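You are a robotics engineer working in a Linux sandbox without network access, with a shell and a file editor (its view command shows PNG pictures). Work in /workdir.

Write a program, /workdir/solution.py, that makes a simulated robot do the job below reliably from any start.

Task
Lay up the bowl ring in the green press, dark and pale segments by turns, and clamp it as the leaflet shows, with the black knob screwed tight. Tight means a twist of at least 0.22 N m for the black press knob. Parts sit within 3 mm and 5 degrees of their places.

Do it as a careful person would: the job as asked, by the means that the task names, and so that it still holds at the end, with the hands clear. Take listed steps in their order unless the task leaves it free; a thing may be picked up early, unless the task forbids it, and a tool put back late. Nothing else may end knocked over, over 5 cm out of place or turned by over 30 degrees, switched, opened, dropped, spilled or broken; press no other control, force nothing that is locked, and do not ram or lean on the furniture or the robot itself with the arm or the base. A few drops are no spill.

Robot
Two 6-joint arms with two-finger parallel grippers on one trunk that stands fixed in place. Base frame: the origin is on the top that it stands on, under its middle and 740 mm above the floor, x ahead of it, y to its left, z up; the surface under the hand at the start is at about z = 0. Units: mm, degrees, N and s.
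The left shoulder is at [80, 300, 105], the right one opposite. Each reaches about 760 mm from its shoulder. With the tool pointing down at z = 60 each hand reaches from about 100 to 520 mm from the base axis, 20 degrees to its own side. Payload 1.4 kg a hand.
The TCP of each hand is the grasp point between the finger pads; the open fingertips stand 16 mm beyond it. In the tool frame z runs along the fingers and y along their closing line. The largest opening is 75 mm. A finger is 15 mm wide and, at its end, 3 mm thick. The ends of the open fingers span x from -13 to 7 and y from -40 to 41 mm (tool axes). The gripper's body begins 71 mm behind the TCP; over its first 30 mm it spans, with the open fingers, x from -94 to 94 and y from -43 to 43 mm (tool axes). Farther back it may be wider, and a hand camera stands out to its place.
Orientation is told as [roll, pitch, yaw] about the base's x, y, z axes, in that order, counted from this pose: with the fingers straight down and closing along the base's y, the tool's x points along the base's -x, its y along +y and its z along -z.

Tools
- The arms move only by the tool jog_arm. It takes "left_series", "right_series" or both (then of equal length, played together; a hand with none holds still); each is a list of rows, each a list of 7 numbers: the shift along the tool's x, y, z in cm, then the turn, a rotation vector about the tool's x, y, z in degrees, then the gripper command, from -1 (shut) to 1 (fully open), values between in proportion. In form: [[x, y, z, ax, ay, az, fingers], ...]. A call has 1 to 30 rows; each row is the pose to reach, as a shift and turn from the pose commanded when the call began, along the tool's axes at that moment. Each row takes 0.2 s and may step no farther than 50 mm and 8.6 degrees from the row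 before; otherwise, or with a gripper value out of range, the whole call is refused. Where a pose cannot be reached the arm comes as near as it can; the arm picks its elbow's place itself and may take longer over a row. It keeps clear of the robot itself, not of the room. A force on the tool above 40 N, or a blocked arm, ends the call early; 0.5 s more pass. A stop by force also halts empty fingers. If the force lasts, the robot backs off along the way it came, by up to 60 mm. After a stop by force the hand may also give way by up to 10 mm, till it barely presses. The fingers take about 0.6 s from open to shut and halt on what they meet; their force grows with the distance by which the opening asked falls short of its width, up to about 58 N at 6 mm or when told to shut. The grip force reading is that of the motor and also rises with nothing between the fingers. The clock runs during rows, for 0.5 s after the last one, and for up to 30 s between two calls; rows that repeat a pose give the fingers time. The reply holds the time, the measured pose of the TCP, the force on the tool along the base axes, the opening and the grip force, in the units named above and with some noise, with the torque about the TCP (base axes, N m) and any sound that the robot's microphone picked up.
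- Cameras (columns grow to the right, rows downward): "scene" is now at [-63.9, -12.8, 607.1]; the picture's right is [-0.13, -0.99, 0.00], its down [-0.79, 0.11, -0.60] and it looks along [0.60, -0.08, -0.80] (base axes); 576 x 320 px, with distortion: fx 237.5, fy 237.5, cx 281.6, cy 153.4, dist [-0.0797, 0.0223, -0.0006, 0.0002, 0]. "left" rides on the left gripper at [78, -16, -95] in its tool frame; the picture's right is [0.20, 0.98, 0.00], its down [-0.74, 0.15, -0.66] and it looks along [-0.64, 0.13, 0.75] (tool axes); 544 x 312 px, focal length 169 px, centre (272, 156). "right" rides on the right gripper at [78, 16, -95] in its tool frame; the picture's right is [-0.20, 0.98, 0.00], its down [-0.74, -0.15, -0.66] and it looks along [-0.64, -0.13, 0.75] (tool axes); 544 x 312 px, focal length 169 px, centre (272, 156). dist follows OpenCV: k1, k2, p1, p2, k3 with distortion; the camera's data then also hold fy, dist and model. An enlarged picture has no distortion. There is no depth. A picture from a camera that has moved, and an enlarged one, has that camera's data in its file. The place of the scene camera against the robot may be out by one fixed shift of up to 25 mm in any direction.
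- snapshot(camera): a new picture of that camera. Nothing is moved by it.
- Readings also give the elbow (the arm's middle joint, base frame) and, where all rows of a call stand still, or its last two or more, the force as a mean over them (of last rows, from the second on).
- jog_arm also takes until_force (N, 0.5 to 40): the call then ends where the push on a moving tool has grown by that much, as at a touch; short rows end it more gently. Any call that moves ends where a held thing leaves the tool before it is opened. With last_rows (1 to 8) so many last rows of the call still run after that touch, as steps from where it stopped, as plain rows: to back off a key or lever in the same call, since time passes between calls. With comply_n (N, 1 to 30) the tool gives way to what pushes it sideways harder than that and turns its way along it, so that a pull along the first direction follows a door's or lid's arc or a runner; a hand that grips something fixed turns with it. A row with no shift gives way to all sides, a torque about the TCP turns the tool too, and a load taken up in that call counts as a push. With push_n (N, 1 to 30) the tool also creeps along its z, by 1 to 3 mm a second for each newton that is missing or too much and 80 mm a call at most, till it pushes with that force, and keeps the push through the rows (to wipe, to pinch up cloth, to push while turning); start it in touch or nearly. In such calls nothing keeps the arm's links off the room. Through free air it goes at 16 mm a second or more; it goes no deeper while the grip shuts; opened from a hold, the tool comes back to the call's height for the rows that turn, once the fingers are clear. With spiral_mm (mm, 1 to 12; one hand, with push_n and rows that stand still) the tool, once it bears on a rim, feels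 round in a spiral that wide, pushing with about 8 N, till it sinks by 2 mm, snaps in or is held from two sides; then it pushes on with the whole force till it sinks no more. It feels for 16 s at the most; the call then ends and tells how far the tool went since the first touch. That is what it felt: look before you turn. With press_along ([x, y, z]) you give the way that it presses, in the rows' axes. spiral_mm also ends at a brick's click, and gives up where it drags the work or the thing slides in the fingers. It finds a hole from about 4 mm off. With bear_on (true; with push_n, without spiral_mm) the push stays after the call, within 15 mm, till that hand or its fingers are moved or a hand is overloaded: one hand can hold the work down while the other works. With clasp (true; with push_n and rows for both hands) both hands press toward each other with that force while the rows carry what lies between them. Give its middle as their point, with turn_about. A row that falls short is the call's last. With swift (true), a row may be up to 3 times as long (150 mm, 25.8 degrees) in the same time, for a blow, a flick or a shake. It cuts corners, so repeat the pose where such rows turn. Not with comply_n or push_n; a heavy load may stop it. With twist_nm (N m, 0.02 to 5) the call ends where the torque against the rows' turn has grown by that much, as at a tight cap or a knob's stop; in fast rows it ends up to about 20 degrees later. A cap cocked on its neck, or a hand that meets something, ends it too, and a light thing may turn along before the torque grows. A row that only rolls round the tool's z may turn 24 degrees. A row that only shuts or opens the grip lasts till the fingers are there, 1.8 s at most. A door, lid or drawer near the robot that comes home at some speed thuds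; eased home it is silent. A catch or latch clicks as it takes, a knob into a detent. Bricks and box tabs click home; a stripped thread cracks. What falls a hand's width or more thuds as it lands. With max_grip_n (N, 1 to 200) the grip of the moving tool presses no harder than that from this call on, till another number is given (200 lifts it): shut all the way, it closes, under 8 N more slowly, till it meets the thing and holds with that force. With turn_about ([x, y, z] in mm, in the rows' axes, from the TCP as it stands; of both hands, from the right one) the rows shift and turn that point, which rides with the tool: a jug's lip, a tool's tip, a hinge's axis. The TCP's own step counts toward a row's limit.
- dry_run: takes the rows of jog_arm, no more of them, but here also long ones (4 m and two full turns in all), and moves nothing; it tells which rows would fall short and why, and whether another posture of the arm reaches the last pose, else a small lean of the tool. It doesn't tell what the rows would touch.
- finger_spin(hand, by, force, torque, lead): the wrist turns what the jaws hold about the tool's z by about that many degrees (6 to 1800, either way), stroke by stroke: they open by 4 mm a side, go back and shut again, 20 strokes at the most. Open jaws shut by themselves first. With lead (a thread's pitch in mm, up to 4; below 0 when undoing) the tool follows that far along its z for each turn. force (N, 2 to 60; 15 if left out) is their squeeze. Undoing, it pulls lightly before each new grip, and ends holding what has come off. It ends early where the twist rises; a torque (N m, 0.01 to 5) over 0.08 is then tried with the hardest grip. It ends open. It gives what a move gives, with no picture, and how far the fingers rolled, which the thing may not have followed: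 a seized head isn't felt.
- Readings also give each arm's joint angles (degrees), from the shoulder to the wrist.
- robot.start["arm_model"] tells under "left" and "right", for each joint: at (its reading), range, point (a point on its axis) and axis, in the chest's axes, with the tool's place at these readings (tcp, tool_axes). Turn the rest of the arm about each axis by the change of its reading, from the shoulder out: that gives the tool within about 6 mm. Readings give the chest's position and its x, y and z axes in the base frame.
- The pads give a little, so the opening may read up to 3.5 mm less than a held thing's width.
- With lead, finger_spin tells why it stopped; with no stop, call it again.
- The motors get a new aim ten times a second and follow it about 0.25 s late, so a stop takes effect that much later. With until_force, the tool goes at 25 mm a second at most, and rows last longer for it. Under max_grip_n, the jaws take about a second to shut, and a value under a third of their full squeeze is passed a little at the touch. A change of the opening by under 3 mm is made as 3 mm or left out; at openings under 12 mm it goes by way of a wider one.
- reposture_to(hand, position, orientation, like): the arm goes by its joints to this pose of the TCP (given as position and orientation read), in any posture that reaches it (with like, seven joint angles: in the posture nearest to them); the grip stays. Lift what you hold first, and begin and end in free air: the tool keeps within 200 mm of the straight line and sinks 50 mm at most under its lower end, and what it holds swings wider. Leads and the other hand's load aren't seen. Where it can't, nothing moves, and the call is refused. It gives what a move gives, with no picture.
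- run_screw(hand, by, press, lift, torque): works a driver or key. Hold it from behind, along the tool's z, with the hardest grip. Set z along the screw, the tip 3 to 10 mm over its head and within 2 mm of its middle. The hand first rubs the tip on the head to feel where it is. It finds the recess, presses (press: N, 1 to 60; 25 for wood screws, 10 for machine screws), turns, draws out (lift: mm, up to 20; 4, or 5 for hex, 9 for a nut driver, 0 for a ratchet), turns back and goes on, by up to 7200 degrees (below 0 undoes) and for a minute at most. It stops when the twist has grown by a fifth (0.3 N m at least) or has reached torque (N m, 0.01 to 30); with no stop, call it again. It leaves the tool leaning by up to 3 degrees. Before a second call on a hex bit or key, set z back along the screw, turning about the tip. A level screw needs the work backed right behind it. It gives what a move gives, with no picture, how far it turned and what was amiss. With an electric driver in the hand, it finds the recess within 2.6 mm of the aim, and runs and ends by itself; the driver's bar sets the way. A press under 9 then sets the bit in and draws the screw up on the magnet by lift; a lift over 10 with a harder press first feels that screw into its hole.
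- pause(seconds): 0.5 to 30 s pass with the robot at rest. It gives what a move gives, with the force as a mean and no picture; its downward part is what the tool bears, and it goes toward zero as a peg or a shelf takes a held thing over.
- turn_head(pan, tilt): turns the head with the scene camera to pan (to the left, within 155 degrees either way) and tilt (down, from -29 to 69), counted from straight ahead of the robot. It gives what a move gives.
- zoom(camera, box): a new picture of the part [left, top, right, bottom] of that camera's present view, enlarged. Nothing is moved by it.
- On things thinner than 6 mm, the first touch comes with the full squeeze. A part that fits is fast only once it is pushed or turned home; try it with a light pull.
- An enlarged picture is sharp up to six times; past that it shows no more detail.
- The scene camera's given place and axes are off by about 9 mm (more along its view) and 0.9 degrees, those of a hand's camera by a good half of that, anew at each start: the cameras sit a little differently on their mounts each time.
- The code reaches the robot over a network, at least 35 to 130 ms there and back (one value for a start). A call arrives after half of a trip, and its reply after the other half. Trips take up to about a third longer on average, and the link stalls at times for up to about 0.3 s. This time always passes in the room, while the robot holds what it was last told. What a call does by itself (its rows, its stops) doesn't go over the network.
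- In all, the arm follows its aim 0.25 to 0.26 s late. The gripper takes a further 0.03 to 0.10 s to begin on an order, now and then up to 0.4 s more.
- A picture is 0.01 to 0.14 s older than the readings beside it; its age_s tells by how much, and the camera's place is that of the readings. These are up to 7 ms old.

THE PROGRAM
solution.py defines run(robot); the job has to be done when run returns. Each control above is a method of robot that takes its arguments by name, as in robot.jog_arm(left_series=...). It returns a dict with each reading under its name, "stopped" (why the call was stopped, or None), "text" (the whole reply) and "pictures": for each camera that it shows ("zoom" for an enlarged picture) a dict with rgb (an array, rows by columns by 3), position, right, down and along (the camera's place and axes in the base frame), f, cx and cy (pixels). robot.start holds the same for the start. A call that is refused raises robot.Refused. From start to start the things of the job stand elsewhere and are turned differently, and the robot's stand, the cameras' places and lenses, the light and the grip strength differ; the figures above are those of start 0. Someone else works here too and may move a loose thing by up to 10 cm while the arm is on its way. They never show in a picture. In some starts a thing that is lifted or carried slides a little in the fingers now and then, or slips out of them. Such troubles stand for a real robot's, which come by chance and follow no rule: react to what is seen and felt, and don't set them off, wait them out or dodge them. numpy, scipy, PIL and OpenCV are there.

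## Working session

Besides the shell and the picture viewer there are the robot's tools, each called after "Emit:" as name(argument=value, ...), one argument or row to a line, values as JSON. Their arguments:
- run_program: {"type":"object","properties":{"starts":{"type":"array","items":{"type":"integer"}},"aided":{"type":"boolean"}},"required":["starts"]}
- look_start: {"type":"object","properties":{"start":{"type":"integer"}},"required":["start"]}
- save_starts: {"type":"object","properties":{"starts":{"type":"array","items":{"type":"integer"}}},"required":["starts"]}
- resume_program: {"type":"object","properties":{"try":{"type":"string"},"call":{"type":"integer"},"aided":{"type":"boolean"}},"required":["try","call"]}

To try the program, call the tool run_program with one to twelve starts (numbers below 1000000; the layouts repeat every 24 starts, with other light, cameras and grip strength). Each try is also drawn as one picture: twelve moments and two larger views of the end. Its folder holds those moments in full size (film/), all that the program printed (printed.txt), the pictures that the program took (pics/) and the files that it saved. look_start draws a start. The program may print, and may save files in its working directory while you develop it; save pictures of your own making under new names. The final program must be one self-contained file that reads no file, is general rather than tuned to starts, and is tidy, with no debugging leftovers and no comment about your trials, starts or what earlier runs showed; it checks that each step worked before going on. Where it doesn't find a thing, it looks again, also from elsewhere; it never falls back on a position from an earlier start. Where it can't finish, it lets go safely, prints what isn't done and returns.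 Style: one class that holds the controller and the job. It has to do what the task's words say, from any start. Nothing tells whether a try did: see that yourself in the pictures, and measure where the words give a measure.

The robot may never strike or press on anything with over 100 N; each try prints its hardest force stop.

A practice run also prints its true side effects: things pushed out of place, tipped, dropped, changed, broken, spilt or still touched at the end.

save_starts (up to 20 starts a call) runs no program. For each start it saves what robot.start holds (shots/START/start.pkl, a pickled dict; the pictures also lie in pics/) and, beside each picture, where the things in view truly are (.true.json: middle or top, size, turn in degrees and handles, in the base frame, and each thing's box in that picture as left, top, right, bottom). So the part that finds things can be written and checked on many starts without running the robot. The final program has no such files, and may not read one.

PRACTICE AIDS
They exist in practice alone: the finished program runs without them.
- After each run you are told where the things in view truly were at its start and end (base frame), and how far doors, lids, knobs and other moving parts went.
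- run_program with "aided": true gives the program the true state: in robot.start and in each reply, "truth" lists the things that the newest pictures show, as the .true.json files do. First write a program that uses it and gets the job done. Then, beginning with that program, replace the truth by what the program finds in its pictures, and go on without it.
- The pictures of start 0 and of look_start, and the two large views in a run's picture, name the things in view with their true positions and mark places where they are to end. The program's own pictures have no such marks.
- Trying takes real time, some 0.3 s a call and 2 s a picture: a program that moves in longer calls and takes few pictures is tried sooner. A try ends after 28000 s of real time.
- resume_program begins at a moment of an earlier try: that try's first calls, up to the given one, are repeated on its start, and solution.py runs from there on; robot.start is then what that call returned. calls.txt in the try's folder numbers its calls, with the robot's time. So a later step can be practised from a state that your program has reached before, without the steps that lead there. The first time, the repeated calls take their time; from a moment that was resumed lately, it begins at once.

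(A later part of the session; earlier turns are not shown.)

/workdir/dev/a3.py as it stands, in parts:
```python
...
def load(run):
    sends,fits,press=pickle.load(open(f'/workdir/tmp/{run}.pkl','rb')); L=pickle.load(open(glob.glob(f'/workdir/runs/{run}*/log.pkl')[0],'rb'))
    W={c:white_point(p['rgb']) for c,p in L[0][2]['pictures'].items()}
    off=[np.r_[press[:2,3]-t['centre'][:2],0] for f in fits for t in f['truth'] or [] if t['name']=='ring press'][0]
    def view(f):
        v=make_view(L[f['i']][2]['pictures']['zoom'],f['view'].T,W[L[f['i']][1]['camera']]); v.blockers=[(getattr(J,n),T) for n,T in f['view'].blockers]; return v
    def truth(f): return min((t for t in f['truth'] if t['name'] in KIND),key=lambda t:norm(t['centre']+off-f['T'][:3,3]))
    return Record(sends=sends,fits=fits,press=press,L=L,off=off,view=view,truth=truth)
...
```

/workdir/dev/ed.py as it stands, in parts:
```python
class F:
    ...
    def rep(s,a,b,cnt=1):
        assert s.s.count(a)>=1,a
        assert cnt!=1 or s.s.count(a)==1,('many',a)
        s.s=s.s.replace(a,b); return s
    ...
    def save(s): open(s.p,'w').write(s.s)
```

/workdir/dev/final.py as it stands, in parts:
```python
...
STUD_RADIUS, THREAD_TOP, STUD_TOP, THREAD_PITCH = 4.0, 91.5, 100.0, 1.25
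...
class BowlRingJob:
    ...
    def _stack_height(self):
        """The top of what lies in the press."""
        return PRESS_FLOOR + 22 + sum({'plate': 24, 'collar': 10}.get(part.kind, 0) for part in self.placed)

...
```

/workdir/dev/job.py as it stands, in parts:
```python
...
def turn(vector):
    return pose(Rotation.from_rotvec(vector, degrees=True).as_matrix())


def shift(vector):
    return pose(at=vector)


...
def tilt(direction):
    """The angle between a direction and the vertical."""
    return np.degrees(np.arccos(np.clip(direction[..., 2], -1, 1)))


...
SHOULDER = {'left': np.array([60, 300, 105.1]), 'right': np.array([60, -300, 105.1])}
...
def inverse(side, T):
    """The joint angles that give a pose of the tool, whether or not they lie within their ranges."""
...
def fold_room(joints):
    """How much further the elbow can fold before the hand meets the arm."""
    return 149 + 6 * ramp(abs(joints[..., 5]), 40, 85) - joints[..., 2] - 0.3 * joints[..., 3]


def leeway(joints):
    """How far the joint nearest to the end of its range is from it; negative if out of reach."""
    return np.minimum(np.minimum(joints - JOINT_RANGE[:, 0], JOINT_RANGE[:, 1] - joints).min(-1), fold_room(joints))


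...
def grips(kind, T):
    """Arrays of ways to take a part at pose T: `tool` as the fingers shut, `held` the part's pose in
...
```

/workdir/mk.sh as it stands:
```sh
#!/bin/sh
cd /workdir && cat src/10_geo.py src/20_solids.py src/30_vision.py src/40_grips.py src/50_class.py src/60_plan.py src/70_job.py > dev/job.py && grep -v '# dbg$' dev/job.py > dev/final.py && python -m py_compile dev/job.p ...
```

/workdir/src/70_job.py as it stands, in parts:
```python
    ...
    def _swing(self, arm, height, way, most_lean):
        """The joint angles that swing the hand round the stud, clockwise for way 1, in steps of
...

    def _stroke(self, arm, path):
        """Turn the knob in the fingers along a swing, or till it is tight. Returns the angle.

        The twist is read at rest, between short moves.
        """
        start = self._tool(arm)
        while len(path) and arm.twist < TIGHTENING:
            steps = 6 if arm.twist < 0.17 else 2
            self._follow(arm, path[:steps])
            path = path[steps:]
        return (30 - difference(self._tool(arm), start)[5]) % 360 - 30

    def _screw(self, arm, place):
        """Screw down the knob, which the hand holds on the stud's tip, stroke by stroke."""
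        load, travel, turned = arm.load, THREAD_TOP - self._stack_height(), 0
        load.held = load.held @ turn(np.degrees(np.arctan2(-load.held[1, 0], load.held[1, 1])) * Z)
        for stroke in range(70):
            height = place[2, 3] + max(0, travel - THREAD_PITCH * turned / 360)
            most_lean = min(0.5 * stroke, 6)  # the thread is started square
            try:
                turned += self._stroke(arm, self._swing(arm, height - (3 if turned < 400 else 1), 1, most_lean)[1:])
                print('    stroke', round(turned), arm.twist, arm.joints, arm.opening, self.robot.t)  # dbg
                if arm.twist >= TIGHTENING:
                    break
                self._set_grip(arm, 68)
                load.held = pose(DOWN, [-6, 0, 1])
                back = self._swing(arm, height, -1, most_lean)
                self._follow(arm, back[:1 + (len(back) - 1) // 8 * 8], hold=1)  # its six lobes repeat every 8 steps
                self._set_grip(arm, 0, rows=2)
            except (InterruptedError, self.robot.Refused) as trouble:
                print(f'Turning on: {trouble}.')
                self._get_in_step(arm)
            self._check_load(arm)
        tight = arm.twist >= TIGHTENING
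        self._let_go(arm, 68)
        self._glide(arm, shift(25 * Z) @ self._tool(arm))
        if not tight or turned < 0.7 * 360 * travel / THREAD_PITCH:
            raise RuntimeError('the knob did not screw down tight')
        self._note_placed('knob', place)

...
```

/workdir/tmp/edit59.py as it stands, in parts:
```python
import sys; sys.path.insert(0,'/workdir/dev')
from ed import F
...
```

```bash
cd /workdir && cat > tmp/edit60.py <<'EOF'
import sys; sys.path.insert(0,'/workdir/dev')
from ed import F
f=F('70_job.py')
f.rep('''    def _stroke(self, arm, path):
        """Turn the knob in the fingers along a swing, or till it is tight. Returns the angle.

        The twist is read at rest, between short moves.
        """
''','''    def _stroke(self, arm, path, stride):
        """Turn the knob in the fingers along a swing, or till it is tight. Returns the angle.

        The twist is read at rest, between moves of so many steps at the most.
        """
''')
f.rep("steps = 6 if arm.twist < 0.17 else 2","steps = stride if arm.twist < 0.17 else 2")
f.rep('''        load, travel, turned = arm.load, THREAD_TOP - self._stack_height(), 0
''','''        load, due, turned = arm.load, 360 * (THREAD_TOP - self._stack_height()) / THREAD_PITCH, 0
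''')
f.rep("height = place[2, 3] + max(0, travel - THREAD_PITCH * turned / 360)","height = place[2, 3] + THREAD_PITCH * max(0, due - turned) / 360")
f.rep('''                turned += self._stroke(arm, self._swing(arm, height - (3 if turned < 400 else 1), 1, most_lean)[1:])
''','''                path = self._swing(arm, height - (3 if turned < 400 else 1), 1, most_lean)[1:]
                turned += self._stroke(arm, path, 6 if turned < 0.8 * due else 3)
''')
f.rep("if not tight or turned < 0.7 * 360 * travel / THREAD_PITCH:","if not tight or turned < 0.7 * due:")
f.save()
EOF
python tmp/edit60.py && ./mk.sh && awk 'length>120' dev/final.py; grep -n "travel\b" dev/final.py | grep -v _travel; python -m pyflakes dev/final.py 2>/dev/null; sed -n '/def _swing/,/def _empty_hand/p' dev/final.py; cp dev/final.py dev/final_043.py; cp dev/final.py solution.py; echo '{}' > dev/cfg.json
```

```text
  1874 dev/job.py
  1851 dev/final.py
  3725 total
    def _swing(self, arm, height, way, most_lean):
        """The joint angles that swing the hand round the stud, clockwise for way 1, in steps of
        7.5 degrees and as far as they go. The knob in its grip is at the given height.

        Where the wrist cannot bend down far enough, the hand leans a little, which the pads allow.
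        """
        knob = self._tool(arm) @ arm.load.held
        yaws = np.degrees(np.arctan2(knob[1, 0], knob[0, 0])) - way * 7.5 * np.arange(33)
        knobs = shift([*self.press[:2, 3], height]) @ turn(np.outer(yaws, Z))
        excess = self._joints_for(arm, knobs @ inv(arm.load.held))[:, 3] - JOINT_RANGE[3, 1]
        lean, hinge = np.clip(0.7 * excess, 0, most_lean), unit(np.cross(self.press[:3, 3] - SHOULDER[arm.side], Z))
        joints = self._joints_for(arm, nudged(knobs, np.outer(lean, np.r_[0, 0, 0, hinge])) @ inv(arm.load.held))
        return joints[:1 + np.cumprod(leeway(joints[1:]) > -1).sum()]

    def _stroke(self, arm, path, stride):
        """Turn the knob in the fingers along a swing, or till it is tight. Returns the angle.

        The twist is read at rest, between moves of so many steps at the most.
        """
        start = self._tool(arm)
        while len(path) and arm.twist < TIGHTENING:
            steps = stride if arm.twist < 0.17 else 2
            self._follow(arm, path[:steps])
            path = path[steps:]
        return (30 - difference(self._tool(arm), start)[5]) % 360 - 30

    def _screw(self, arm, place):
        """Screw down the knob, which the hand holds on the stud's tip, stroke by stroke."""
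        load, due, turned = arm.load, 360 * (THREAD_TOP - self._stack_height()) / THREAD_PITCH, 0
        load.held = load.held @ turn(np.degrees(np.arctan2(-load.held[1, 0], load.held[1, 1])) * Z)
        for stroke in range(70):
            height = place[2, 3] + THREAD_PITCH * max(0, due - turned) / 360
            most_lean = min(0.5 * stroke, 6)  # the thread is started square
            try:
                path = self._swing(arm, height - (3 if turned < 400 else 1), 1, most_lean)[1:]
                turned += self._stroke(arm, path, 6 if turned < 0.8 * due else 3)
                if arm.twist >= TIGHTENING:
                    break
                self._set_grip(arm, 68)
                load.held = pose(DOWN, [-6, 0, 1])
                back = self._swing(arm, height, -1, most_lean)
                self._follow(arm, back[:1 + (len(back) - 1) // 8 * 8], hold=1)  # its six lobes repeat every 8 steps
                self._set_grip(arm, 0, rows=2)
            except (InterruptedError, self.robot.Refused) as trouble:
                print(f'Turning on: {trouble}.')
                self._get_in_step(arm)
            self._check_load(arm)
        tight = arm.twist >= TIGHTENING
        self._let_go(arm, 68)
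        self._glide(arm, shift(25 * Z) @ self._tool(arm))
        if not tight or turned < 0.7 * due:
            raise RuntimeError('the knob did not screw down tight')
        self._note_placed('knob', place)

    def _empty_hand(self, arm):
```

Emit:
run_program(
  starts=[4802,4817,4808,4814,4818,3025,3103,3082,3093,3047,3064,3116],
)

```text
start 4802: the program ran to its end; ended at 855 s after 591 calls; force stops 0; side effects: none; picture: runs/043_start4802/film.png
truly, at the start (base frame, mm): walnut segment middle [302.0, 459.0, 25.0], turned 179.0 degrees; maple segment middle [268.0, 412.0, 19.0], turned -159.0 degrees; walnut segment middle [251.0, 306.0, 11.0], turned -70.0 degrees; maple segment middle [389.0, 493.0, 20.0], turned 44.0 degrees; walnut segment middle [396.0, 355.0, 25.0], turned -96.0 degrees; maple segment middle [392.0, 266.0, 25.0], turned 147.0 degrees; walnut segment middle [528.0, 474.0, 25.0], turned -135.0 degrees; maple segment middle [268.0, 75.0, 21.0], turned 162.0 degrees; walnut segment middle [261.0, -90.0, 11.0], turned 97.0 degrees; maple segment middle [295.0, -169.0, 25.0], turned -82.0 degrees; clear press plate middle [510.0, -70.0, 33.0], turned -90.0 degrees; brass collar middle [633.0, 55.0, 13.0], turned 91.0 degrees; black press knob middle [376.0, -198.0, 25.0], turned -125.0 degrees; wheel tray middle [230.0, 920.0, 163.0], turned 89.0 degrees; truck chassis middle [460.0, 900.0, 149.0], turned 92.0 degrees; truck chassis middle [460.0, 900.0, 167.0], turned 91.0 degrees
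truly, at the end (base frame, mm): walnut segment middle [368.0, 93.0, 39.0], turned 126.0 degrees; maple segment middle [471.0, 92.0, 39.0], turned -127.0 degrees; walnut segment middle [439.0, 191.0, 39.0], turned -18.0 degrees; maple segment middle [400.0, 191.0, 39.0], turned 18.0 degrees; walnut segment middle [484.0, 130.0, 39.0], turned -91.0 degrees; maple segment middle [356.0, 130.0, 39.0], turned 90.0 degrees; walnut segment middle [440.0, 69.0, 39.0], turned -162.0 degrees; maple segment middle [400.0, 69.0, 39.0], turned 161.0 degrees; walnut segment middle [368.0, 168.0, 39.0], turned 54.0 degrees; maple segment middle [472.0, 168.0, 39.0], turned -54.0 degrees; clear press plate middle [420.0, 129.0, 62.0], turned -75.0 degrees; brass collar middle [420.0, 129.0, 79.0], turned 172.0 degrees; black press knob middle [420.0, 130.0, 95.0], turned -134.0 degrees; wheel tray middle [230.0, 920.0, 163.0], turned 89.0 degrees
Starting this step afresh: the fingers missed the dark segment.
Starting this step afresh: a move stopped in row 7 (left hand): the held thing left the tool; the commanded pose is now the measured one.
The ring is laid up and clamped.

start 4817: the program ran to its end; ended at 821 s after 574 calls; force stops 0; side effects: none; picture: runs/043_start4817/film.png
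truly, at the start (base frame, mm): walnut segment middle [304.0, 430.0, 25.0], turned 114.0 degrees; maple segment middle [264.0, 361.0, 18.0], turned -161.0 degrees; walnut segment middle [339.0, 303.0, 25.0], turned -85.0 degrees; maple segment middle [370.0, 508.0, 11.0], turned 19.0 degrees; walnut segment middle [438.0, 366.0, 25.0], turned -95.0 degrees; maple segment middle [396.0, 280.0, 25.0], turned -90.0 degrees; walnut segment middle [477.0, 469.0, 25.0], turned -70.0 degrees; maple segment middle [254.0, -3.0, 11.0], turned -7.0 degrees; walnut segment middle [254.0, -114.0, 11.0], turned 133.0 degrees; maple segment middle [311.0, -206.0, 25.0], turned -131.0 degrees; clear press plate middle [510.0, -70.0, 33.0], turned -90.0 degrees; brass collar middle [562.0, 96.0, 19.0], turned 54.0 degrees; black press knob middle [423.0, -203.0, 25.0], turned 146.0 degrees; ring press middle [420.0, 130.0, 57.0], turned -90.0 degrees; bowl ring board middle [450.0, 130.0, 11.0], turned -90.0 degrees; bowl ring leaflet middle [787.0, 149.0, 133.0], turned -82.0 degrees
truly, at the end (base frame, mm): walnut segment middle [368.0, 167.0, 39.0], turned 55.0 degrees; maple segment middle [356.0, 129.0, 39.0], turned 90.0 degrees; walnut segment middle [484.0, 132.0, 39.0], turned -89.0 degrees; maple segment middle [473.0, 94.0, 39.0], turned -126.0 degrees; walnut segment middle [441.0, 70.0, 39.0], turned -161.0 degrees; maple segment middle [402.0, 69.0, 39.0], turned 162.0 degrees; walnut segment middle [369.0, 92.0, 39.0], turned 126.0 degrees; maple segment middle [399.0, 191.0, 39.0], turned 19.0 degrees; walnut segment middle [439.0, 191.0, 39.0], turned -17.0 degrees; maple segment middle [471.0, 169.0, 39.0], turned -53.0 degrees; clear press plate middle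 [421.0, 130.0, 62.0], turned -80.0 degrees; brass collar middle [420.0, 130.0, 79.0], turned 53.0 degrees; black press knob middle [420.0, 130.0, 95.0], turned 153.0 degrees; wheel tray middle [230.0, 920.0, 163.0], turned 89.0 degrees
Starting this step afresh: the segment does not go down into the trough.
The ring is laid up and clamped.

start 4808: the program ran to its end; ended at 845 s after 539 calls; force stops 0; side effects: none; picture: runs/043_start4808/film.png
truly, at the start (base frame, mm): maple segment middle [326.0, 344.0, 25.0], turned 0.0 degrees; walnut segment middle [251.0, 308.0, 11.0], turned -19.0 degrees; maple segment middle [396.0, 430.0, 25.0], turned 82.0 degrees; walnut segment middle [439.0, 351.0, 25.0], turned -29.0 degrees; maple segment middle [383.0, 323.0, 25.0], turned -94.0 degrees; walnut segment middle [470.0, 468.0, 25.0], turned -16.0 degrees; maple segment middle [248.0, -83.0, 11.0], turned 109.0 degrees; walnut segment middle [325.0, -95.0, 25.0], turned 82.0 degrees; maple segment middle [325.0, -170.0, 25.0], turned -96.0 degrees; clear press plate middle [510.0, -70.0, 33.0], turned -90.0 degrees; brass collar middle [560.0, 333.0, 19.0], turned 174.0 degrees; black press knob middle [439.0, -231.0, 18.0], turned -116.0 degrees; ring press middle [420.0, 130.0, 57.0], turned -90.0 degrees; bowl ring board middle [450.0, 130.0, 11.0], turned -90.0 degrees; orange t-shirt middle [800.0, -298.0, 43.0], its own corners (two of the hem, then the upper outer ends) [[694.0, -276.0, 8.0], [915.0, -247.0, 17.0], [860.0, -302.0, 7.0], [767.0, -302.0, 7.0]], the middle of its top edge [896.0, -326.0, 8.0], 17% lying open; plywood crate middle [800.0, -290.0, 28.0], turned 180.0 degrees
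truly, at the end (base frame, mm): walnut segment middle [440.0, 69.0, 39.0], turned -162.0 degrees; maple segment middle [400.0, 191.0, 39.0], turned 18.0 degrees; walnut segment middle [369.0, 168.0, 39.0], turned 54.0 degrees; maple segment middle [356.0, 130.0, 39.0], turned 90.0 degrees; walnut segment middle [441.0, 190.0, 39.0], turned -18.0 degrees; maple segment middle [472.0, 92.0, 39.0], turned -126.0 degrees; walnut segment middle [484.0, 129.0, 39.0], turned -90.0 degrees; maple segment middle [400.0, 69.0, 39.0], turned 162.0 degrees; walnut segment middle [368.0, 93.0, 39.0], turned 126.0 degrees; maple segment middle [473.0, 167.0, 39.0], turned -54.0 degrees; clear press plate middle [421.0, 130.0, 62.0], turned -76.0 degrees; brass collar middle [420.0, 131.0, 79.0], turned 157.0 degrees; black press knob middle [420.0, 130.0, 95.0], turned -26.0 degrees
Starting this step afresh: the black knob is not where it was.
Starting this step afresh: the fingers missed the black knob.
The ring is laid up and clamped.

start 4814: the program ran to its end; ended at 738 s after 496 calls; force stops 0; side effects: none; picture: runs/043_start4814/film.png
truly, at the start (base frame, mm): walnut segment middle [309.0, 442.0, 25.0], turned 34.0 degrees; maple segment middle [330.0, 355.0, 25.0], turned 90.0 degrees; walnut segment middle [261.0, 303.0, 18.0], turned -38.0 degrees; maple segment middle [433.0, 465.0, 25.0], turned -15.0 degrees; walnut segment middle [405.0, 397.0, 25.0], turned -100.0 degrees; maple segment middle [396.0, 280.0, 25.0], turned -90.0 degrees; maple segment middle [283.0, 59.0, 25.0], turned 173.0 degrees; walnut segment middle [325.0, -95.0, 25.0], turned 82.0 degrees; maple segment middle [255.0, -110.0, 11.0], turned -99.0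 degrees; clear press plate middle [510.0, -70.0, 33.0], turned -90.0 degrees; brass collar middle [561.0, 330.0, 19.0], turned -59.0 degrees; black press knob middle [407.0, -205.0, 25.0], turned 46.0 degrees; ring press middle [420.0, 130.0, 57.0], turned -90.0 degrees; bowl ring board middle [450.0, 130.0, 11.0], turned -90.0 degrees; orange t-shirt middle [800.0, -298.0, 43.0], its own corners (two of the hem, then the upper outer ends) [[694.0, -276.0, 8.0], [915.0, -247.0, 17.0], [860.0, -302.0, 7.0], [767.0, -302.0, 7.0]], the middle of its top edge [896.0, -326.0, 8.0], 17% lying open; plywood crate middle [800.0, -290.0, 28.0], turned 180.0 degrees
truly, at the end (base frame, mm): walnut segment middle [441.0, 190.0, 39.0], turned -18.0 degrees; maple segment middle [356.0, 131.0, 39.0], turned 90.0 degrees; walnut segment middle [441.0, 69.0, 39.0], turned -162.0 degrees; maple segment middle [473.0, 167.0, 39.0], turned -54.0 degrees; walnut segment middle [485.0, 130.0, 39.0], turned -90.0 degrees; maple segment middle [473.0, 92.0, 39.0], turned -126.0 degrees; walnut segment middle [369.0, 168.0, 39.0], turned 54.0 degrees; maple segment middle [400.0, 69.0, 39.0], turned 162.0 degrees; walnut segment middle [368.0, 93.0, 39.0], turned 126.0 degrees; maple segment middle [402.0, 191.0, 39.0], turned 18.0 degrees; clear press plate middle [420.0, 130.0, 62.0], turned -82.0 degrees; brass collar middle [420.0, 130.0, 79.0], turned -89.0 degrees; black press knob middle [420.0, 130.0, 95.0], turned 103.0 degrees; wheel tray middle [230.0, 920.0, 163.0], turned 89.0 degrees
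Starting this step afresh: the fingers missed the pale segment.
The ring is laid up and clamped.

start 4818: the program ran to its end; ended at 725 s after 476 calls; force stops 0; side effects: none; picture: runs/043_start4818/film.png
truly, at the start (base frame, mm): walnut segment middle [301.0, 447.0, 25.0], turned 35.0 degrees; maple segment middle [330.0, 355.0, 25.0], turned 90.0 degrees; walnut segment middle [253.0, 308.0, 11.0], turned -12.0 degrees; maple segment middle [373.0, 443.0, 25.0], turned 112.0 degrees; walnut segment middle [439.0, 406.0, 25.0], turned -10.0 degrees; maple segment middle [396.0, 280.0, 25.0], turned -90.0 degrees; walnut segment middle [466.0, 470.0, 25.0], turned -21.0 degrees; maple segment middle [250.0, -21.0, 11.0], turned 83.0 degrees; walnut segment middle [311.0, -97.0, 25.0], turned -178.0 degrees; maple segment middle [328.0, -195.0, 25.0], turned -50.0 degrees; clear press plate middle [510.0, -70.0, 33.0], turned -90.0 degrees; brass collar middle [567.0, 78.0, 19.0], turned -18.0 degrees; black press knob middle [387.0, -132.0, 25.0], turned 173.0 degrees; ring press middle [420.0, 130.0, 57.0], turned -90.0 degrees; bowl ring board middle [450.0, 130.0, 11.0], turned -90.0 degrees; orange t-shirt middle [800.0, -298.0, 43.0], its own corners (two of the hem, then the upper outer ends) [[694.0, -276.0, 8.0], [915.0, -247.0, 17.0], [860.0, -302.0, 7.0], [767.0, -302.0, 7.0]], the middle of its top edge [896.0, -326.0, 8.0], 17% lying open
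truly, at the end (base frame, mm): walnut segment middle [440.0, 191.0, 39.0], turned -18.0 degrees; maple segment middle [401.0, 191.0, 39.0], turned 18.0 degrees; walnut segment middle [368.0, 94.0, 39.0], turned 125.0 degrees; maple segment middle [356.0, 131.0, 39.0], turned 89.0 degrees; walnut segment middle [369.0, 169.0, 39.0], turned 54.0 degrees; maple segment middle [399.0, 70.0, 39.0], turned 161.0 degrees; walnut segment middle [484.0, 130.0, 39.0], turned -90.0 degrees; maple segment middle [472.0, 92.0, 39.0], turned -126.0 degrees; walnut segment middle [438.0, 69.0, 39.0], turned -163.0 degrees; maple segment middle [472.0, 167.0, 39.0], turned -54.0 degrees; clear press plate middle [420.0, 130.0, 62.0], turned -82.0 degrees; brass collar middle [420.0, 131.0, 79.0], turned -27.0 degrees; black press knob middle [420.0, 130.0, 95.0], turned 156.0 degrees; wheel tray middle [230.0, 920.0, 163.0], turned 89.0 degrees
The ring is laid up and clamped.

start 3025: the program ran to its end; ended at 712 s after 506 calls; force stops 0; side effects: none; picture: runs/043_start3025/film.png
truly, at the start (base frame, mm): walnut segment middle [280.0, 80.0, 25.0], turned -90.0 degrees; maple segment middle [205.0, 28.0, 11.0], turned 139.0 degrees; walnut segment middle [234.0, -162.0, 25.0], turned 90.0 degrees; maple segment middle [346.0, 80.0, 25.0], turned 82.0 degrees; walnut segment middle [332.0, 27.0, 25.0], turned -171.0 degrees; maple segment middle [346.0, -70.0, 25.0], turned -90.0 degrees; walnut segment middle [412.0, 80.0, 25.0], turned 90.0 degrees; maple segment middle [202.0, -307.0, 11.0], turned 91.0 degrees; maple segment middle [249.0, -560.0, 25.0], turned -133.0 degrees; clear press plate middle [460.0, -420.0, 33.0], turned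 -90.0 degrees; brass collar middle [408.0, -52.0, 19.0], turned -150.0 degrees; black press knob middle [355.0, -530.0, 25.0], turned -180.0 degrees; ring press middle [370.0, -220.0, 57.0], turned -90.0 degrees; bowl ring board middle [400.0, -220.0, 11.0], turned -90.0 degrees; truck chassis middle [410.0, 550.0, 149.0], turned 92.0 degrees; truck chassis middle [410.0, 550.0, 167.0], turned 91.0 degrees
truly, at the end (base frame, mm): walnut segment middle [390.0, -280.0, 39.0], turned -162.0 degrees; maple segment middle [306.0, -220.0, 39.0], turned 89.0 degrees; walnut segment middle [318.0, -183.0, 39.0], turned 54.0 degrees; maple segment middle [350.0, -159.0, 39.0], turned 18.0 degrees; walnut segment middle [318.0, -257.0, 39.0], turned 126.0 degrees; maple segment middle [422.0, -257.0, 39.0], turned -126.0 degrees; walnut segment middle [390.0, -159.0, 39.0], turned -18.0 degrees; maple segment middle [349.0, -281.0, 39.0], turned 162.0 degrees; walnut segment middle [434.0, -220.0, 39.0], turned -90.0 degrees; maple segment middle [422.0, -182.0, 39.0], turned -54.0 degrees; clear press plate middle [369.0, -220.0, 62.0], turned -61.0 degrees; brass collar middle [369.0, -220.0, 79.0], turned -166.0 degrees; black press knob middle [370.0, -220.0, 95.0], turned -178.0 degrees; truck chassis middle [410.0, 550.0, 185.0], turned 92.0 degrees; truck chassis middle [410.0, 550.0, 167.0], turned 91.0 degrees; truck chassis middle [410.0, 550.0, 149.0], turned 92.0 degrees
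Starting this step afresh: the fingers missed the dark segment.
The ring is laid up and clamped.

start 3103: the program ran to its end; ended at 735 s after 511 calls; force stops 0; side effects: none; picture: runs/043_start3103/film.png
truly, at the start (base frame, mm): walnut segment middle [312.0, 109.0, 25.0], turned -95.0 degrees; maple segment middle [330.0, 5.0, 25.0], turned 90.0 degrees; walnut segment middle [261.0, -69.0, 11.0], turned 114.0 degrees; maple segment middle [388.0, 123.0, 25.0], turned -77.0 degrees; walnut segment middle [396.0, 5.0, 25.0], turned -96.0 degrees; maple segment middle [382.0, -93.0, 25.0], turned -179.0 degrees; walnut segment middle [529.0, 41.0, 25.0], turned -6.0 degrees; maple segment middle [291.0, -375.0, 25.0], turned -160.0 degrees; walnut segment middle [325.0, -445.0, 25.0], turned 82.0 degrees; maple segment middle [344.0, -514.0, 25.0], turned 178.0 degrees; clear press plate middle [510.0, -420.0, 33.0], turned -90.0 degrees; brass collar middle [605.0, -262.0, 19.0], turned 25.0 degrees; black press knob middle [405.0, -530.0, 25.0], turned 180.0 degrees; truck chassis middle [460.0, 550.0, 149.0], turned 92.0 degrees; truck chassis middle [460.0, 550.0, 167.0], turned 91.0 degrees; truck chassis middle [460.0, 550.0, 185.0], turned 92.0 degrees
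truly, at the end (base frame, mm): walnut segment middle [484.0, -221.0, 39.0], turned -91.0 degrees; maple segment middle [356.0, -220.0, 39.0], turned 90.0 degrees; walnut segment middle [368.0, -183.0, 39.0], turned 54.0 degrees; maple segment middle [399.0, -159.0, 39.0], turned 18.0 degrees; walnut segment middle [440.0, -281.0, 39.0], turned -162.0 degrees; maple segment middle [400.0, -281.0, 39.0], turned 162.0 degrees; walnut segment middle [441.0, -160.0, 39.0], turned -19.0 degrees; maple segment middle [471.0, -258.0, 39.0], turned -126.0 degrees; walnut segment middle [368.0, -258.0, 39.0], turned 126.0 degrees; maple segment middle [472.0, -183.0, 39.0], turned -55.0 degrees; clear press plate middle [420.0, -219.0, 62.0], turned -72.0 degrees; brass collar middle [420.0, -220.0, 79.0], turned 41.0 degrees; black press knob middle [420.0, -220.0, 95.0], turned 178.0 degrees; wheel tray middle [230.0, 570.0, 163.0], turned 89.0 degrees; truck chassis middle [460.0, 550.0, 185.0], turned 92.0 degrees; truck chassis middle [460.0, 550.0, 167.0], turned 91.0 degrees
Starting this step afresh: the dark segment cannot go to its place in this grip.
The ring is laid up and clamped.

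start 3082: the program ran to its end; ended at 774 s after 507 calls; force stops 0; side effects: none; picture: runs/043_start3082/film.png
truly, at the start (base frame, mm): walnut segment middle [305.0, 456.0, 25.0], turned 32.0 degrees; maple segment middle [282.0, 367.0, 25.0], turned -61.0 degrees; walnut segment middle [245.0, 299.0, 11.0], turned 75.0 degrees; maple segment middle [396.0, 430.0, 25.0], turned 82.0 degrees; walnut segment middle [396.0, 355.0, 25.0], turned -96.0 degrees; maple segment middle [377.0, 283.0, 25.0], turned 99.0 degrees; walnut segment middle [480.0, 455.0, 25.0], turned -138.0 degrees; maple segment middle [287.0, -30.0, 25.0], turned 68.0 degrees; walnut segment middle [339.0, -94.0, 25.0], turned 110.0 degrees; maple segment middle [319.0, -200.0, 25.0], turned -85.0 degrees; clear press plate middle [510.0, -70.0, 33.0], turned -90.0 degrees; brass collar middle [627.0, 123.0, 13.0], turned 26.0 degrees; black press knob middle [447.0, -241.0, 20.0], turned -175.0 degrees; ring press middle [420.0, 130.0, 57.0], turned -90.0 degrees; bowl ring board middle [450.0, 130.0, 11.0], turned -90.0 degrees; bowl ring leaflet middle [768.0, 129.0, 133.0], turned -94.0 degrees
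truly, at the end (base frame, mm): walnut segment middle [439.0, 191.0, 39.0], turned -17.0 degrees; maple segment middle [472.0, 93.0, 39.0], turned -126.0 degrees; walnut segment middle [484.0, 130.0, 39.0], turned -90.0 degrees; maple segment middle [399.0, 191.0, 39.0], turned 18.0 degrees; walnut segment middle [440.0, 70.0, 39.0], turned -162.0 degrees; maple segment middle [355.0, 130.0, 39.0], turned 90.0 degrees; walnut segment middle [368.0, 93.0, 39.0], turned 126.0 degrees; maple segment middle [400.0, 69.0, 39.0], turned 162.0 degrees; walnut segment middle [368.0, 168.0, 39.0], turned 54.0 degrees; maple segment middle [472.0, 167.0, 39.0], turned -54.0 degrees; clear press plate middle [420.0, 130.0, 62.0], turned -84.0 degrees; brass collar middle [419.0, 130.0, 79.0], turned 20.0 degrees; black press knob middle [420.0, 130.0, 95.0], turned 169.0 degrees; wheel tray middle [230.0, 920.0, 163.0], turned 89.0 degrees
Starting this step afresh: the brass collar is not where it was.
Starting this step afresh: the brass collar is not where it was.
Starting this step afresh: the black knob is not where it was.
The ring is laid up and clamped.

start 3093: the program ran to its end; ended at 754 s after 510 calls; force stops 0; side effects: none; picture: runs/043_start3093/film.png
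truly, at the start (base frame, mm): walnut segment middle [280.0, 80.0, 25.0], turned -90.0 degrees; maple segment middle [258.0, 17.0, 25.0], turned 133.0 degrees; walnut segment middle [280.0, -70.0, 25.0], turned -82.0 degrees; maple segment middle [328.0, 90.0, 25.0], turned 54.0 degrees; walnut segment middle [386.0, 20.0, 25.0], turned 24.0 degrees; maple segment middle [323.0, -68.0, 25.0], turned 105.0 degrees; walnut segment middle [486.0, 146.0, 19.0], turned 85.0 degrees; maple segment middle [282.0, -348.0, 25.0], turned -12.0 degrees; maple segment middle [260.0, -522.0, 25.0], turned 16.0 degrees; clear press plate middle [460.0, -420.0, 33.0], turned -90.0 degrees; brass collar middle [556.0, -39.0, 19.0], turned 85.0 degrees; black press knob middle [387.0, -537.0, 25.0], turned 23.0 degrees; ring press middle [370.0, -220.0, 57.0], turned -90.0 degrees; bowl ring board middle [400.0, -220.0, 11.0], turned -90.0 degrees; truck chassis middle [410.0, 550.0, 149.0], turned 92.0 degrees; truck chassis middle [410.0, 550.0, 167.0], turned 91.0 degrees
truly, at the end (base frame, mm): walnut segment middle [388.0, -281.0, 39.0], turned -163.0 degrees; maple segment middle [349.0, -281.0, 39.0], turned 161.0 degrees; walnut segment middle [434.0, -220.0, 39.0], turned -90.0 degrees; maple segment middle [421.0, -182.0, 39.0], turned -54.0 degrees; walnut segment middle [389.0, -159.0, 39.0], turned -18.0 degrees; maple segment middle [421.0, -258.0, 39.0], turned -126.0 degrees; walnut segment middle [318.0, -183.0, 39.0], turned 54.0 degrees; maple segment middle [349.0, -159.0, 39.0], turned 18.0 degrees; walnut segment middle [317.0, -257.0, 39.0], turned 126.0 degrees; maple segment middle [305.0, -220.0, 39.0], turned 90.0 degrees; clear press plate middle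 [370.0, -220.0, 62.0], turned -60.0 degrees; brass collar middle [370.0, -220.0, 79.0], turned 73.0 degrees; black press knob middle [370.0, -220.0, 95.0], turned 22.0 degrees; wheel tray middle [180.0, 570.0, 163.0], turned 89.0 degrees; truck chassis middle [410.0, 550.0, 185.0], turned 92.0 degrees; truck chassis middle [410.0, 550.0, 167.0], turned 91.0 degrees
The ring is laid up and clamped.

start 3047: the program ran to its end; ended at 813 s after 524 calls; force stops 0; side effects: none; picture: runs/043_start3047/film.png
truly, at the start (base frame, mm): walnut segment middle [294.0, 472.0, 25.0], turned 1.0 degrees; maple segment middle [287.0, 367.0, 25.0], turned 131.0 degrees; walnut segment middle [264.0, 314.0, 19.0], turned -169.0 degrees; maple segment middle [379.0, 492.0, 21.0], turned 67.0 degrees; walnut segment middle [396.0, 355.0, 25.0], turned -96.0 degrees; maple segment middle [396.0, 280.0, 25.0], turned -90.0 degrees; walnut segment middle [475.0, 405.0, 25.0], turned 11.0 degrees; maple segment middle [293.0, -22.0, 25.0], turned -108.0 degrees; walnut segment middle [325.0, -95.0, 25.0], turned 82.0 degrees; maple segment middle [312.0, -233.0, 19.0], turned 61.0 degrees; clear press plate middle [510.0, -70.0, 33.0], turned -90.0 degrees; brass collar middle [549.0, 88.0, 19.0], turned -87.0 degrees; black press knob middle [379.0, -208.0, 25.0], turned -44.0 degrees; ring press middle [420.0, 130.0, 57.0], turned -90.0 degrees; bowl ring board middle [450.0, 130.0, 11.0], turned -90.0 degrees; bowl ring leaflet middle [772.0, 122.0, 133.0], turned -99.0 degrees
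truly, at the end (base frame, mm): walnut segment middle [484.0, 130.0, 39.0], turned -90.0 degrees; maple segment middle [356.0, 131.0, 39.0], turned 89.0 degrees; walnut segment middle [369.0, 169.0, 39.0], turned 54.0 degrees; maple segment middle [401.0, 191.0, 39.0], turned 18.0 degrees; walnut segment middle [440.0, 69.0, 39.0], turned -162.0 degrees; maple segment middle [472.0, 92.0, 39.0], turned -126.0 degrees; walnut segment middle [441.0, 190.0, 39.0], turned -18.0 degrees; maple segment middle [473.0, 167.0, 39.0], turned -54.0 degrees; walnut segment middle [368.0, 94.0, 39.0], turned 125.0 degrees; maple segment middle [400.0, 70.0, 39.0], turned 162.0 degrees; clear press plate middle [421.0, 130.0, 62.0], turned -82.0 degrees; brass collar middle [420.0, 131.0, 79.0], turned -86.0 degrees; black press knob middle [420.0, 130.0, 95.0], turned -29.0 degrees; large toy wheel middle [183.0, 827.0, 151.0], turned 89.0 degrees; wheel tray middle [230.0, 920.0, 163.0], turned 89.0 degrees
The ring is laid up and clamped.

start 3064: the program ran to its end; ended at 792 s after 526 calls; force stops 0; side effects: none; picture: runs/043_start3064/film.png
truly, at the start (base frame, mm): walnut segment middle [266.0, 459.0, 19.0], turned -149.0 degrees; maple segment middle [268.0, 404.0, 20.0], turned 49.0 degrees; walnut segment middle [238.0, 320.0, 11.0], turned -103.0 degrees; maple segment middle [396.0, 430.0, 25.0], turned 82.0 degrees; walnut segment middle [396.0, 355.0, 25.0], turned -96.0 degrees; maple segment middle [386.0, 288.0, 25.0], turned 155.0 degrees; walnut segment middle [493.0, 421.0, 25.0], turned -166.0 degrees; maple segment middle [325.0, -20.0, 25.0], turned -82.0 degrees; walnut segment middle [268.0, -72.0, 21.0], turned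 146.0 degrees; maple segment middle [289.0, -230.0, 20.0], turned 52.0 degrees; clear press plate middle [510.0, -70.0, 33.0], turned -90.0 degrees; brass collar middle [608.0, 344.0, 19.0], turned 36.0 degrees; black press knob middle [376.0, -135.0, 25.0], turned 149.0 degrees; wheel tray middle [230.0, 920.0, 163.0], turned 89.0 degrees; truck chassis middle [460.0, 900.0, 149.0], turned 92.0 degrees; truck chassis middle [460.0, 900.0, 167.0], turned 91.0 degrees
truly, at the end (base frame, mm): walnut segment middle [439.0, 191.0, 39.0], turned -18.0 degrees; maple segment middle [472.0, 93.0, 39.0], turned -126.0 degrees; walnut segment middle [368.0, 168.0, 39.0], turned 54.0 degrees; maple segment middle [400.0, 191.0, 39.0], turned 18.0 degrees; walnut segment middle [440.0, 70.0, 39.0], turned -162.0 degrees; maple segment middle [356.0, 131.0, 39.0], turned 90.0 degrees; walnut segment middle [368.0, 93.0, 39.0], turned 126.0 degrees; maple segment middle [472.0, 168.0, 39.0], turned -54.0 degrees; walnut segment middle [484.0, 131.0, 39.0], turned -90.0 degrees; maple segment middle [400.0, 70.0, 39.0], turned 162.0 degrees; clear press plate middle [420.0, 131.0, 62.0], turned -72.0 degrees; brass collar middle [420.0, 131.0, 79.0], turned 5.0 degrees; black press knob middle [420.0, 130.0, 95.0], turned 111.0 degrees; wheel tray middle [230.0, 920.0, 163.0], turned 89.0 degrees
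Starting this step afresh: the pale segment is not where it was.
The ring is laid up and clamped.

start 3116: the program ran to its end; ended at 1714 s after 819 calls; force stops 0; side effects: none; picture: runs/043_start3116/film.png
truly, at the start (base frame, mm): walnut segment middle [280.0, 80.0, 25.0], turned -90.0 degrees; maple segment middle [196.0, 49.0, 11.0], turned -133.0 degrees; walnut segment middle [234.0, -81.0, 25.0], turned -8.0 degrees; maple segment middle [337.0, 111.0, 25.0], turned 150.0 degrees; walnut segment middle [336.0, 47.0, 25.0], turned -38.0 degrees; maple segment middle [326.0, -97.0, 25.0], turned 8.0 degrees; walnut segment middle [475.0, 82.0, 25.0], turned 67.0 degrees; maple segment middle [217.0, -385.0, 20.0], turned 164.0 degrees; walnut segment middle [275.0, -445.0, 25.0], turned 82.0 degrees; maple segment middle [291.0, -511.0, 25.0], turned -134.0 degrees; clear press plate middle [460.0, -420.0, 33.0], turned -90.0 degrees; brass collar middle [561.0, -109.0, 19.0], turned 3.0 degrees; black press knob middle [390.0, -566.0, 25.0], turned -27.0 degrees; truck chassis middle [410.0, 550.0, 149.0], turned 92.0 degrees; truck chassis middle [410.0, 550.0, 167.0], turned 91.0 degrees; truck chassis middle [410.0, 550.0, 185.0], turned 92.0 degrees
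truly, at the end (base frame, mm): walnut segment middle [388.0, -281.0, 39.0], turned -163.0 degrees; maple segment middle [421.0, -258.0, 39.0], turned -126.0 degrees; walnut segment middle [389.0, -159.0, 39.0], turned -18.0 degrees; maple segment middle [306.0, -220.0, 39.0], turned 90.0 degrees; walnut segment middle [434.0, -221.0, 39.0], turned -90.0 degrees; maple segment middle [350.0, -159.0, 39.0], turned 18.0 degrees; walnut segment middle [318.0, -182.0, 39.0], turned 54.0 degrees; maple segment middle [159.0, -335.0, 11.0], turned 164.0 degrees; walnut segment middle [320.0, -259.0, 39.0], turned 126.0 degrees; maple segment middle [421.0, -182.0, 39.0], turned -54.0 degrees; clear press plate middle [460.0, -420.0, 33.0], turned -90.0 degrees; brass collar middle [561.0, -109.0, 19.0], turned 3.0 degrees; black press knob middle [390.0, -566.0, 25.0], turned -27.0 degrees; wheel tray middle [180.0, 570.0, 163.0], turned 89.0 degrees; truck chassis middle [410.0, 550.0, 185.0], turned 92.0 degrees; truck chassis middle [410.0, 550.0, 167.0], turned 91.0 degrees
p afresh: no way to take the pale segment as it was seen.
Starting this step afresh: no way to take the pale segment as it was seen.
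Starting this step afresh: no way to take the pale segment as it was seen.
Starting this step afresh: no way to take the pale segment as it was seen.
Starting this step afresh: no way to take the pale segment as it was seen.
Starting this step afresh: no way to take the pale segment as it was seen.
Starting this step afresh: no way to take the pale segment as it was seen.
Starting this step afresh: no way to take the pale segment as it was seen.
Starting this step afresh: no way to take the pale segment as it was seen.
Starting this step afresh: no way to take the pale segment as it was seen.
Starting this step afresh: no way to take the pale segment as it was seen.
Starting this step afresh: no way to take the pale segment as it was seen.
Starting this step afresh: no way to take the pale segment as it was seen.
Starting this step afresh: no way to take the pale segment as it was seen.
Starting this step afresh: no way to take the pale segment as it was seen.
Starting this step afresh: no way to take the pale segment as it was seen.
Starting this step afresh: no way to take the pale segment as it was seen.
Starting this step afresh: no way to take the pale segment as it was seen.
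Starting this step afresh: no way to take the pale segment as it was seen.
Starting this step afresh: no way to take the pale segment as it was seen.
Starting this step afresh: no way to take the pale segment as it was seen.
Starting this step afresh: no way to take the pale segment as it was seen.
Starting this step afresh: no way to take the pale segment as it was seen.
Starting this step afresh: no way to take the pale segment as it was seen.
Starting this step afresh: no way to take the pale segment as it was seen.
Starting this step afresh: no way to take the pale segment as it was seen.
Starting this step afresh: no way to take the pale segment as it was seen.
Starting this step afresh: no way to take the pale segment as it was seen.
Starting this step afresh: no way to take the pale segment as it was seen.
Starting this step afresh: no way to take the pale segment as it was seen.
Starting this step afresh: no way to take the pale segment as it was seen.
Starting this step afresh: no way to take the pale segment as it was seen.
Giving up: too many steps went amiss.
Not done: 1 x pale segment, 1 x clear plate, 1 x brass collar, 1 x black knob.
```

View /workdir/runs/043_start3116/film.png

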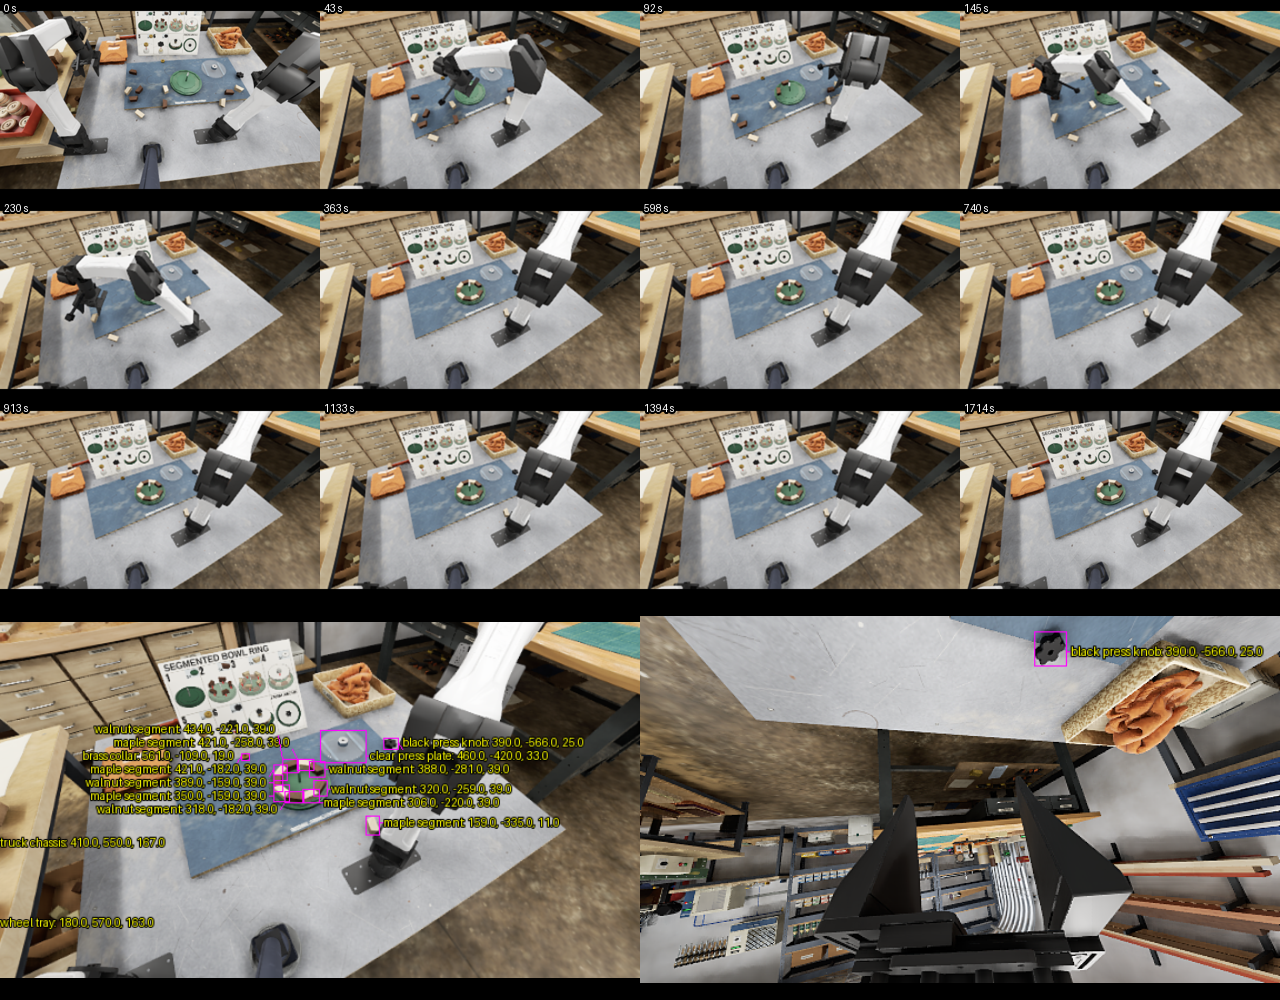

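```bash
cd /workdir; head -5 runs/043_start3116/printed.txt; cat > tmp/t64.py <<'EOF'
import sys,pickle; sys.path.insert(0,'/workdir/dev')
import job; from job import *
np.set_printoptions(precision=1,suppress=True,linewidth=200)
st=pickle.load(open('/workdir/shots/3116/start.pkl','rb'))
print([ (k, v) for k,v in st['arm_model']['right'].items()] if isinstance(st['arm_model']['right'],dict) else st['arm_model']['right'])
T=shift([159,-335,11])@turn(254*Z)
w=grips('pale',T)
for side in SHOULDER:
    q=inverse(side,w.tool); L=leeway(q); 
    m=np.flatnonzero(abs(w.tool[:,2,1])<0.01)
    m=[i for i in m if abs(q[i,5])<120 and w.width[i]==22][:25:2]
    for i in m: print(side,round(tilt(-w.tool[i,:3,2])),q[i],'fold',fold_room(q[i]).round(1),'lee',L[i].round(1))
    print('best',L.max(),q[L.argmax()])
EOF
python tmp/t64.py
```

```text
Starting this step afresh: the pale segment is not where it was.
Starting this step afresh: no way to take the pale segment as it was seen.
Starting this step afresh: no way to take the pale segment as it was seen.
Starting this step afresh: no way to take the pale segment as it was seen.
Starting this step afresh: no way to take the pale segment as it was seen.
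[('at', [-56.27, 2.55, 0.0, 102.89, 75.45, 90.55, -55.52]), ('range', [[-148.0, 173.0], [-88.0, 118.0], [0.0, 0.0], [2.0, 175.0], [-88.0, 88.0], [2.0, 178.0], [-118.0, 118.0]]), ('point', [[60.0, -300.0, -40.9], [71.1, -316.6, 0.0], [71.1, -316.6, 0.0], [77.6, -326.4, 263.8], [217.6, -536.1, 256.4], [238.9, -568.0, 181.8], [216.4, -534.9, 147.1]]), ('axis', [[0.0, 0.0, 1.0], [0.8317, 0.5552, 0.0], [0.0, 0.0, 0.0], [0.8317, 0.5552, 0.0], [0.8317, 0.5552, 0.0], [-0.5552, 0.8316, 0.0155], [-0.0165, 0.0076, -0.9998]]), ('slides', [False, False, False, False, False, False, False]), ('tcp', [170.2, -533.3, 16.8]), ('tool_axes', [[-0.9998, 0.013, 0.0166], [0.0131, 0.9999, 0.0074], [-0.0165, 0.0076, -0.9998]])]
left 21 [-78.9  75.8  13.8 100.3 108.6 118.7] fold 111.1 lee -20.2
left 14 [-80.7  75.3  13.8  97.  102.6 116. ] fold 112.1 lee -20.2
left 7 [-82.6  75.   13.8  94.   96.4 113.6] fold 113.0 lee -20.2
left 0 [-84.5  75.   13.8  91.2  90.  111.5] fold 113.9 lee -20.2
left 7 [-86.3  75.3  13.8  88.5  83.4 109.8] fold 114.7 lee -20.2
left 14 [-88.2  75.9  13.8  85.9  76.7 108.3] fold 115.5 lee -20.2
left 21 [-90.   76.8  13.8  83.3  69.9 107.1] fold 116.2 lee -20.2
left 28 [-91.6  78.   13.8  80.7  62.9 106.2] fold 117.0 lee -20.2
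left 35 [-93.2  79.5  13.8  77.9  56.  105.5] fold 117.9 lee -20.2
left 18 [-79.7  75.3  13.8  98.8 105.6 117.3] fold 111.6 lee -20.2
left 11 [-81.6  74.9  13.8  95.7  99.6 114.8] fold 112.5 lee -20.2
left 4 [-83.5  74.8  13.8  92.8  93.2 112.5] fold 113.4 lee -20.2
left 4 [-85.4  74.9  13.8  90.1  86.7 110.6] fold 114.2 lee -20.2
best 1.5862374825648828 [-86.4  63.2  40.7  38.8  61.5 -52.8]
right 21 [-87.4 -79.3 163.1  89.2  70.1 109.8] fold -34.8 lee -34.8
right 28 [-174.4  -56.5  167.4   95.4   80.1   19.2] fold -47.0 lee -86.4
right 35 [175.1 -41.3 169.7  86.1  83.7   9.1] fold -46.5 lee -87.1
right 25 [-158.3  -63.6  165.2   98.3   75.3   35.1] fold -45.7 lee -70.3
right 32 [177.8 -48.7 168.1  91.4  82.8  11.8] fold -46.5 lee -89.8
right 46 [-82.1 -87.5 163.1  81.9  49.3 -57.6] fold -36.3 lee -36.3
right 39 [-31.7 -87.2 162.7  67.   80.3 -12.4] fold -33.8 lee -33.8
right 32 [-24.3 -74.8 161.   62.6  85.7  -7.1] fold -30.7 lee -30.7
right 25 [-21.5 -62.7 158.6  59.7  87.7  -5. ] fold -27.5 lee -27.5
right 18 [-20.1 -51.3 155.7  58.2  88.8  -3.9] fold -24.1 lee -24.1
right 11 [-19.3 -40.7 152.4  57.8  89.4  -3.2] fold -20.8 lee -20.8
right 4 [-18.7 -30.8 148.9  58.4  89.8  -2.7] fold -17.4 lee -17.4
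right 4 [-18.3 -21.4 145.2  59.7  90.1  -2.3] fold -14.1 lee -14.1
best 0.3899812252512156 [-32.3  18.6 126.6  73.3  79.8 -13.5]
```

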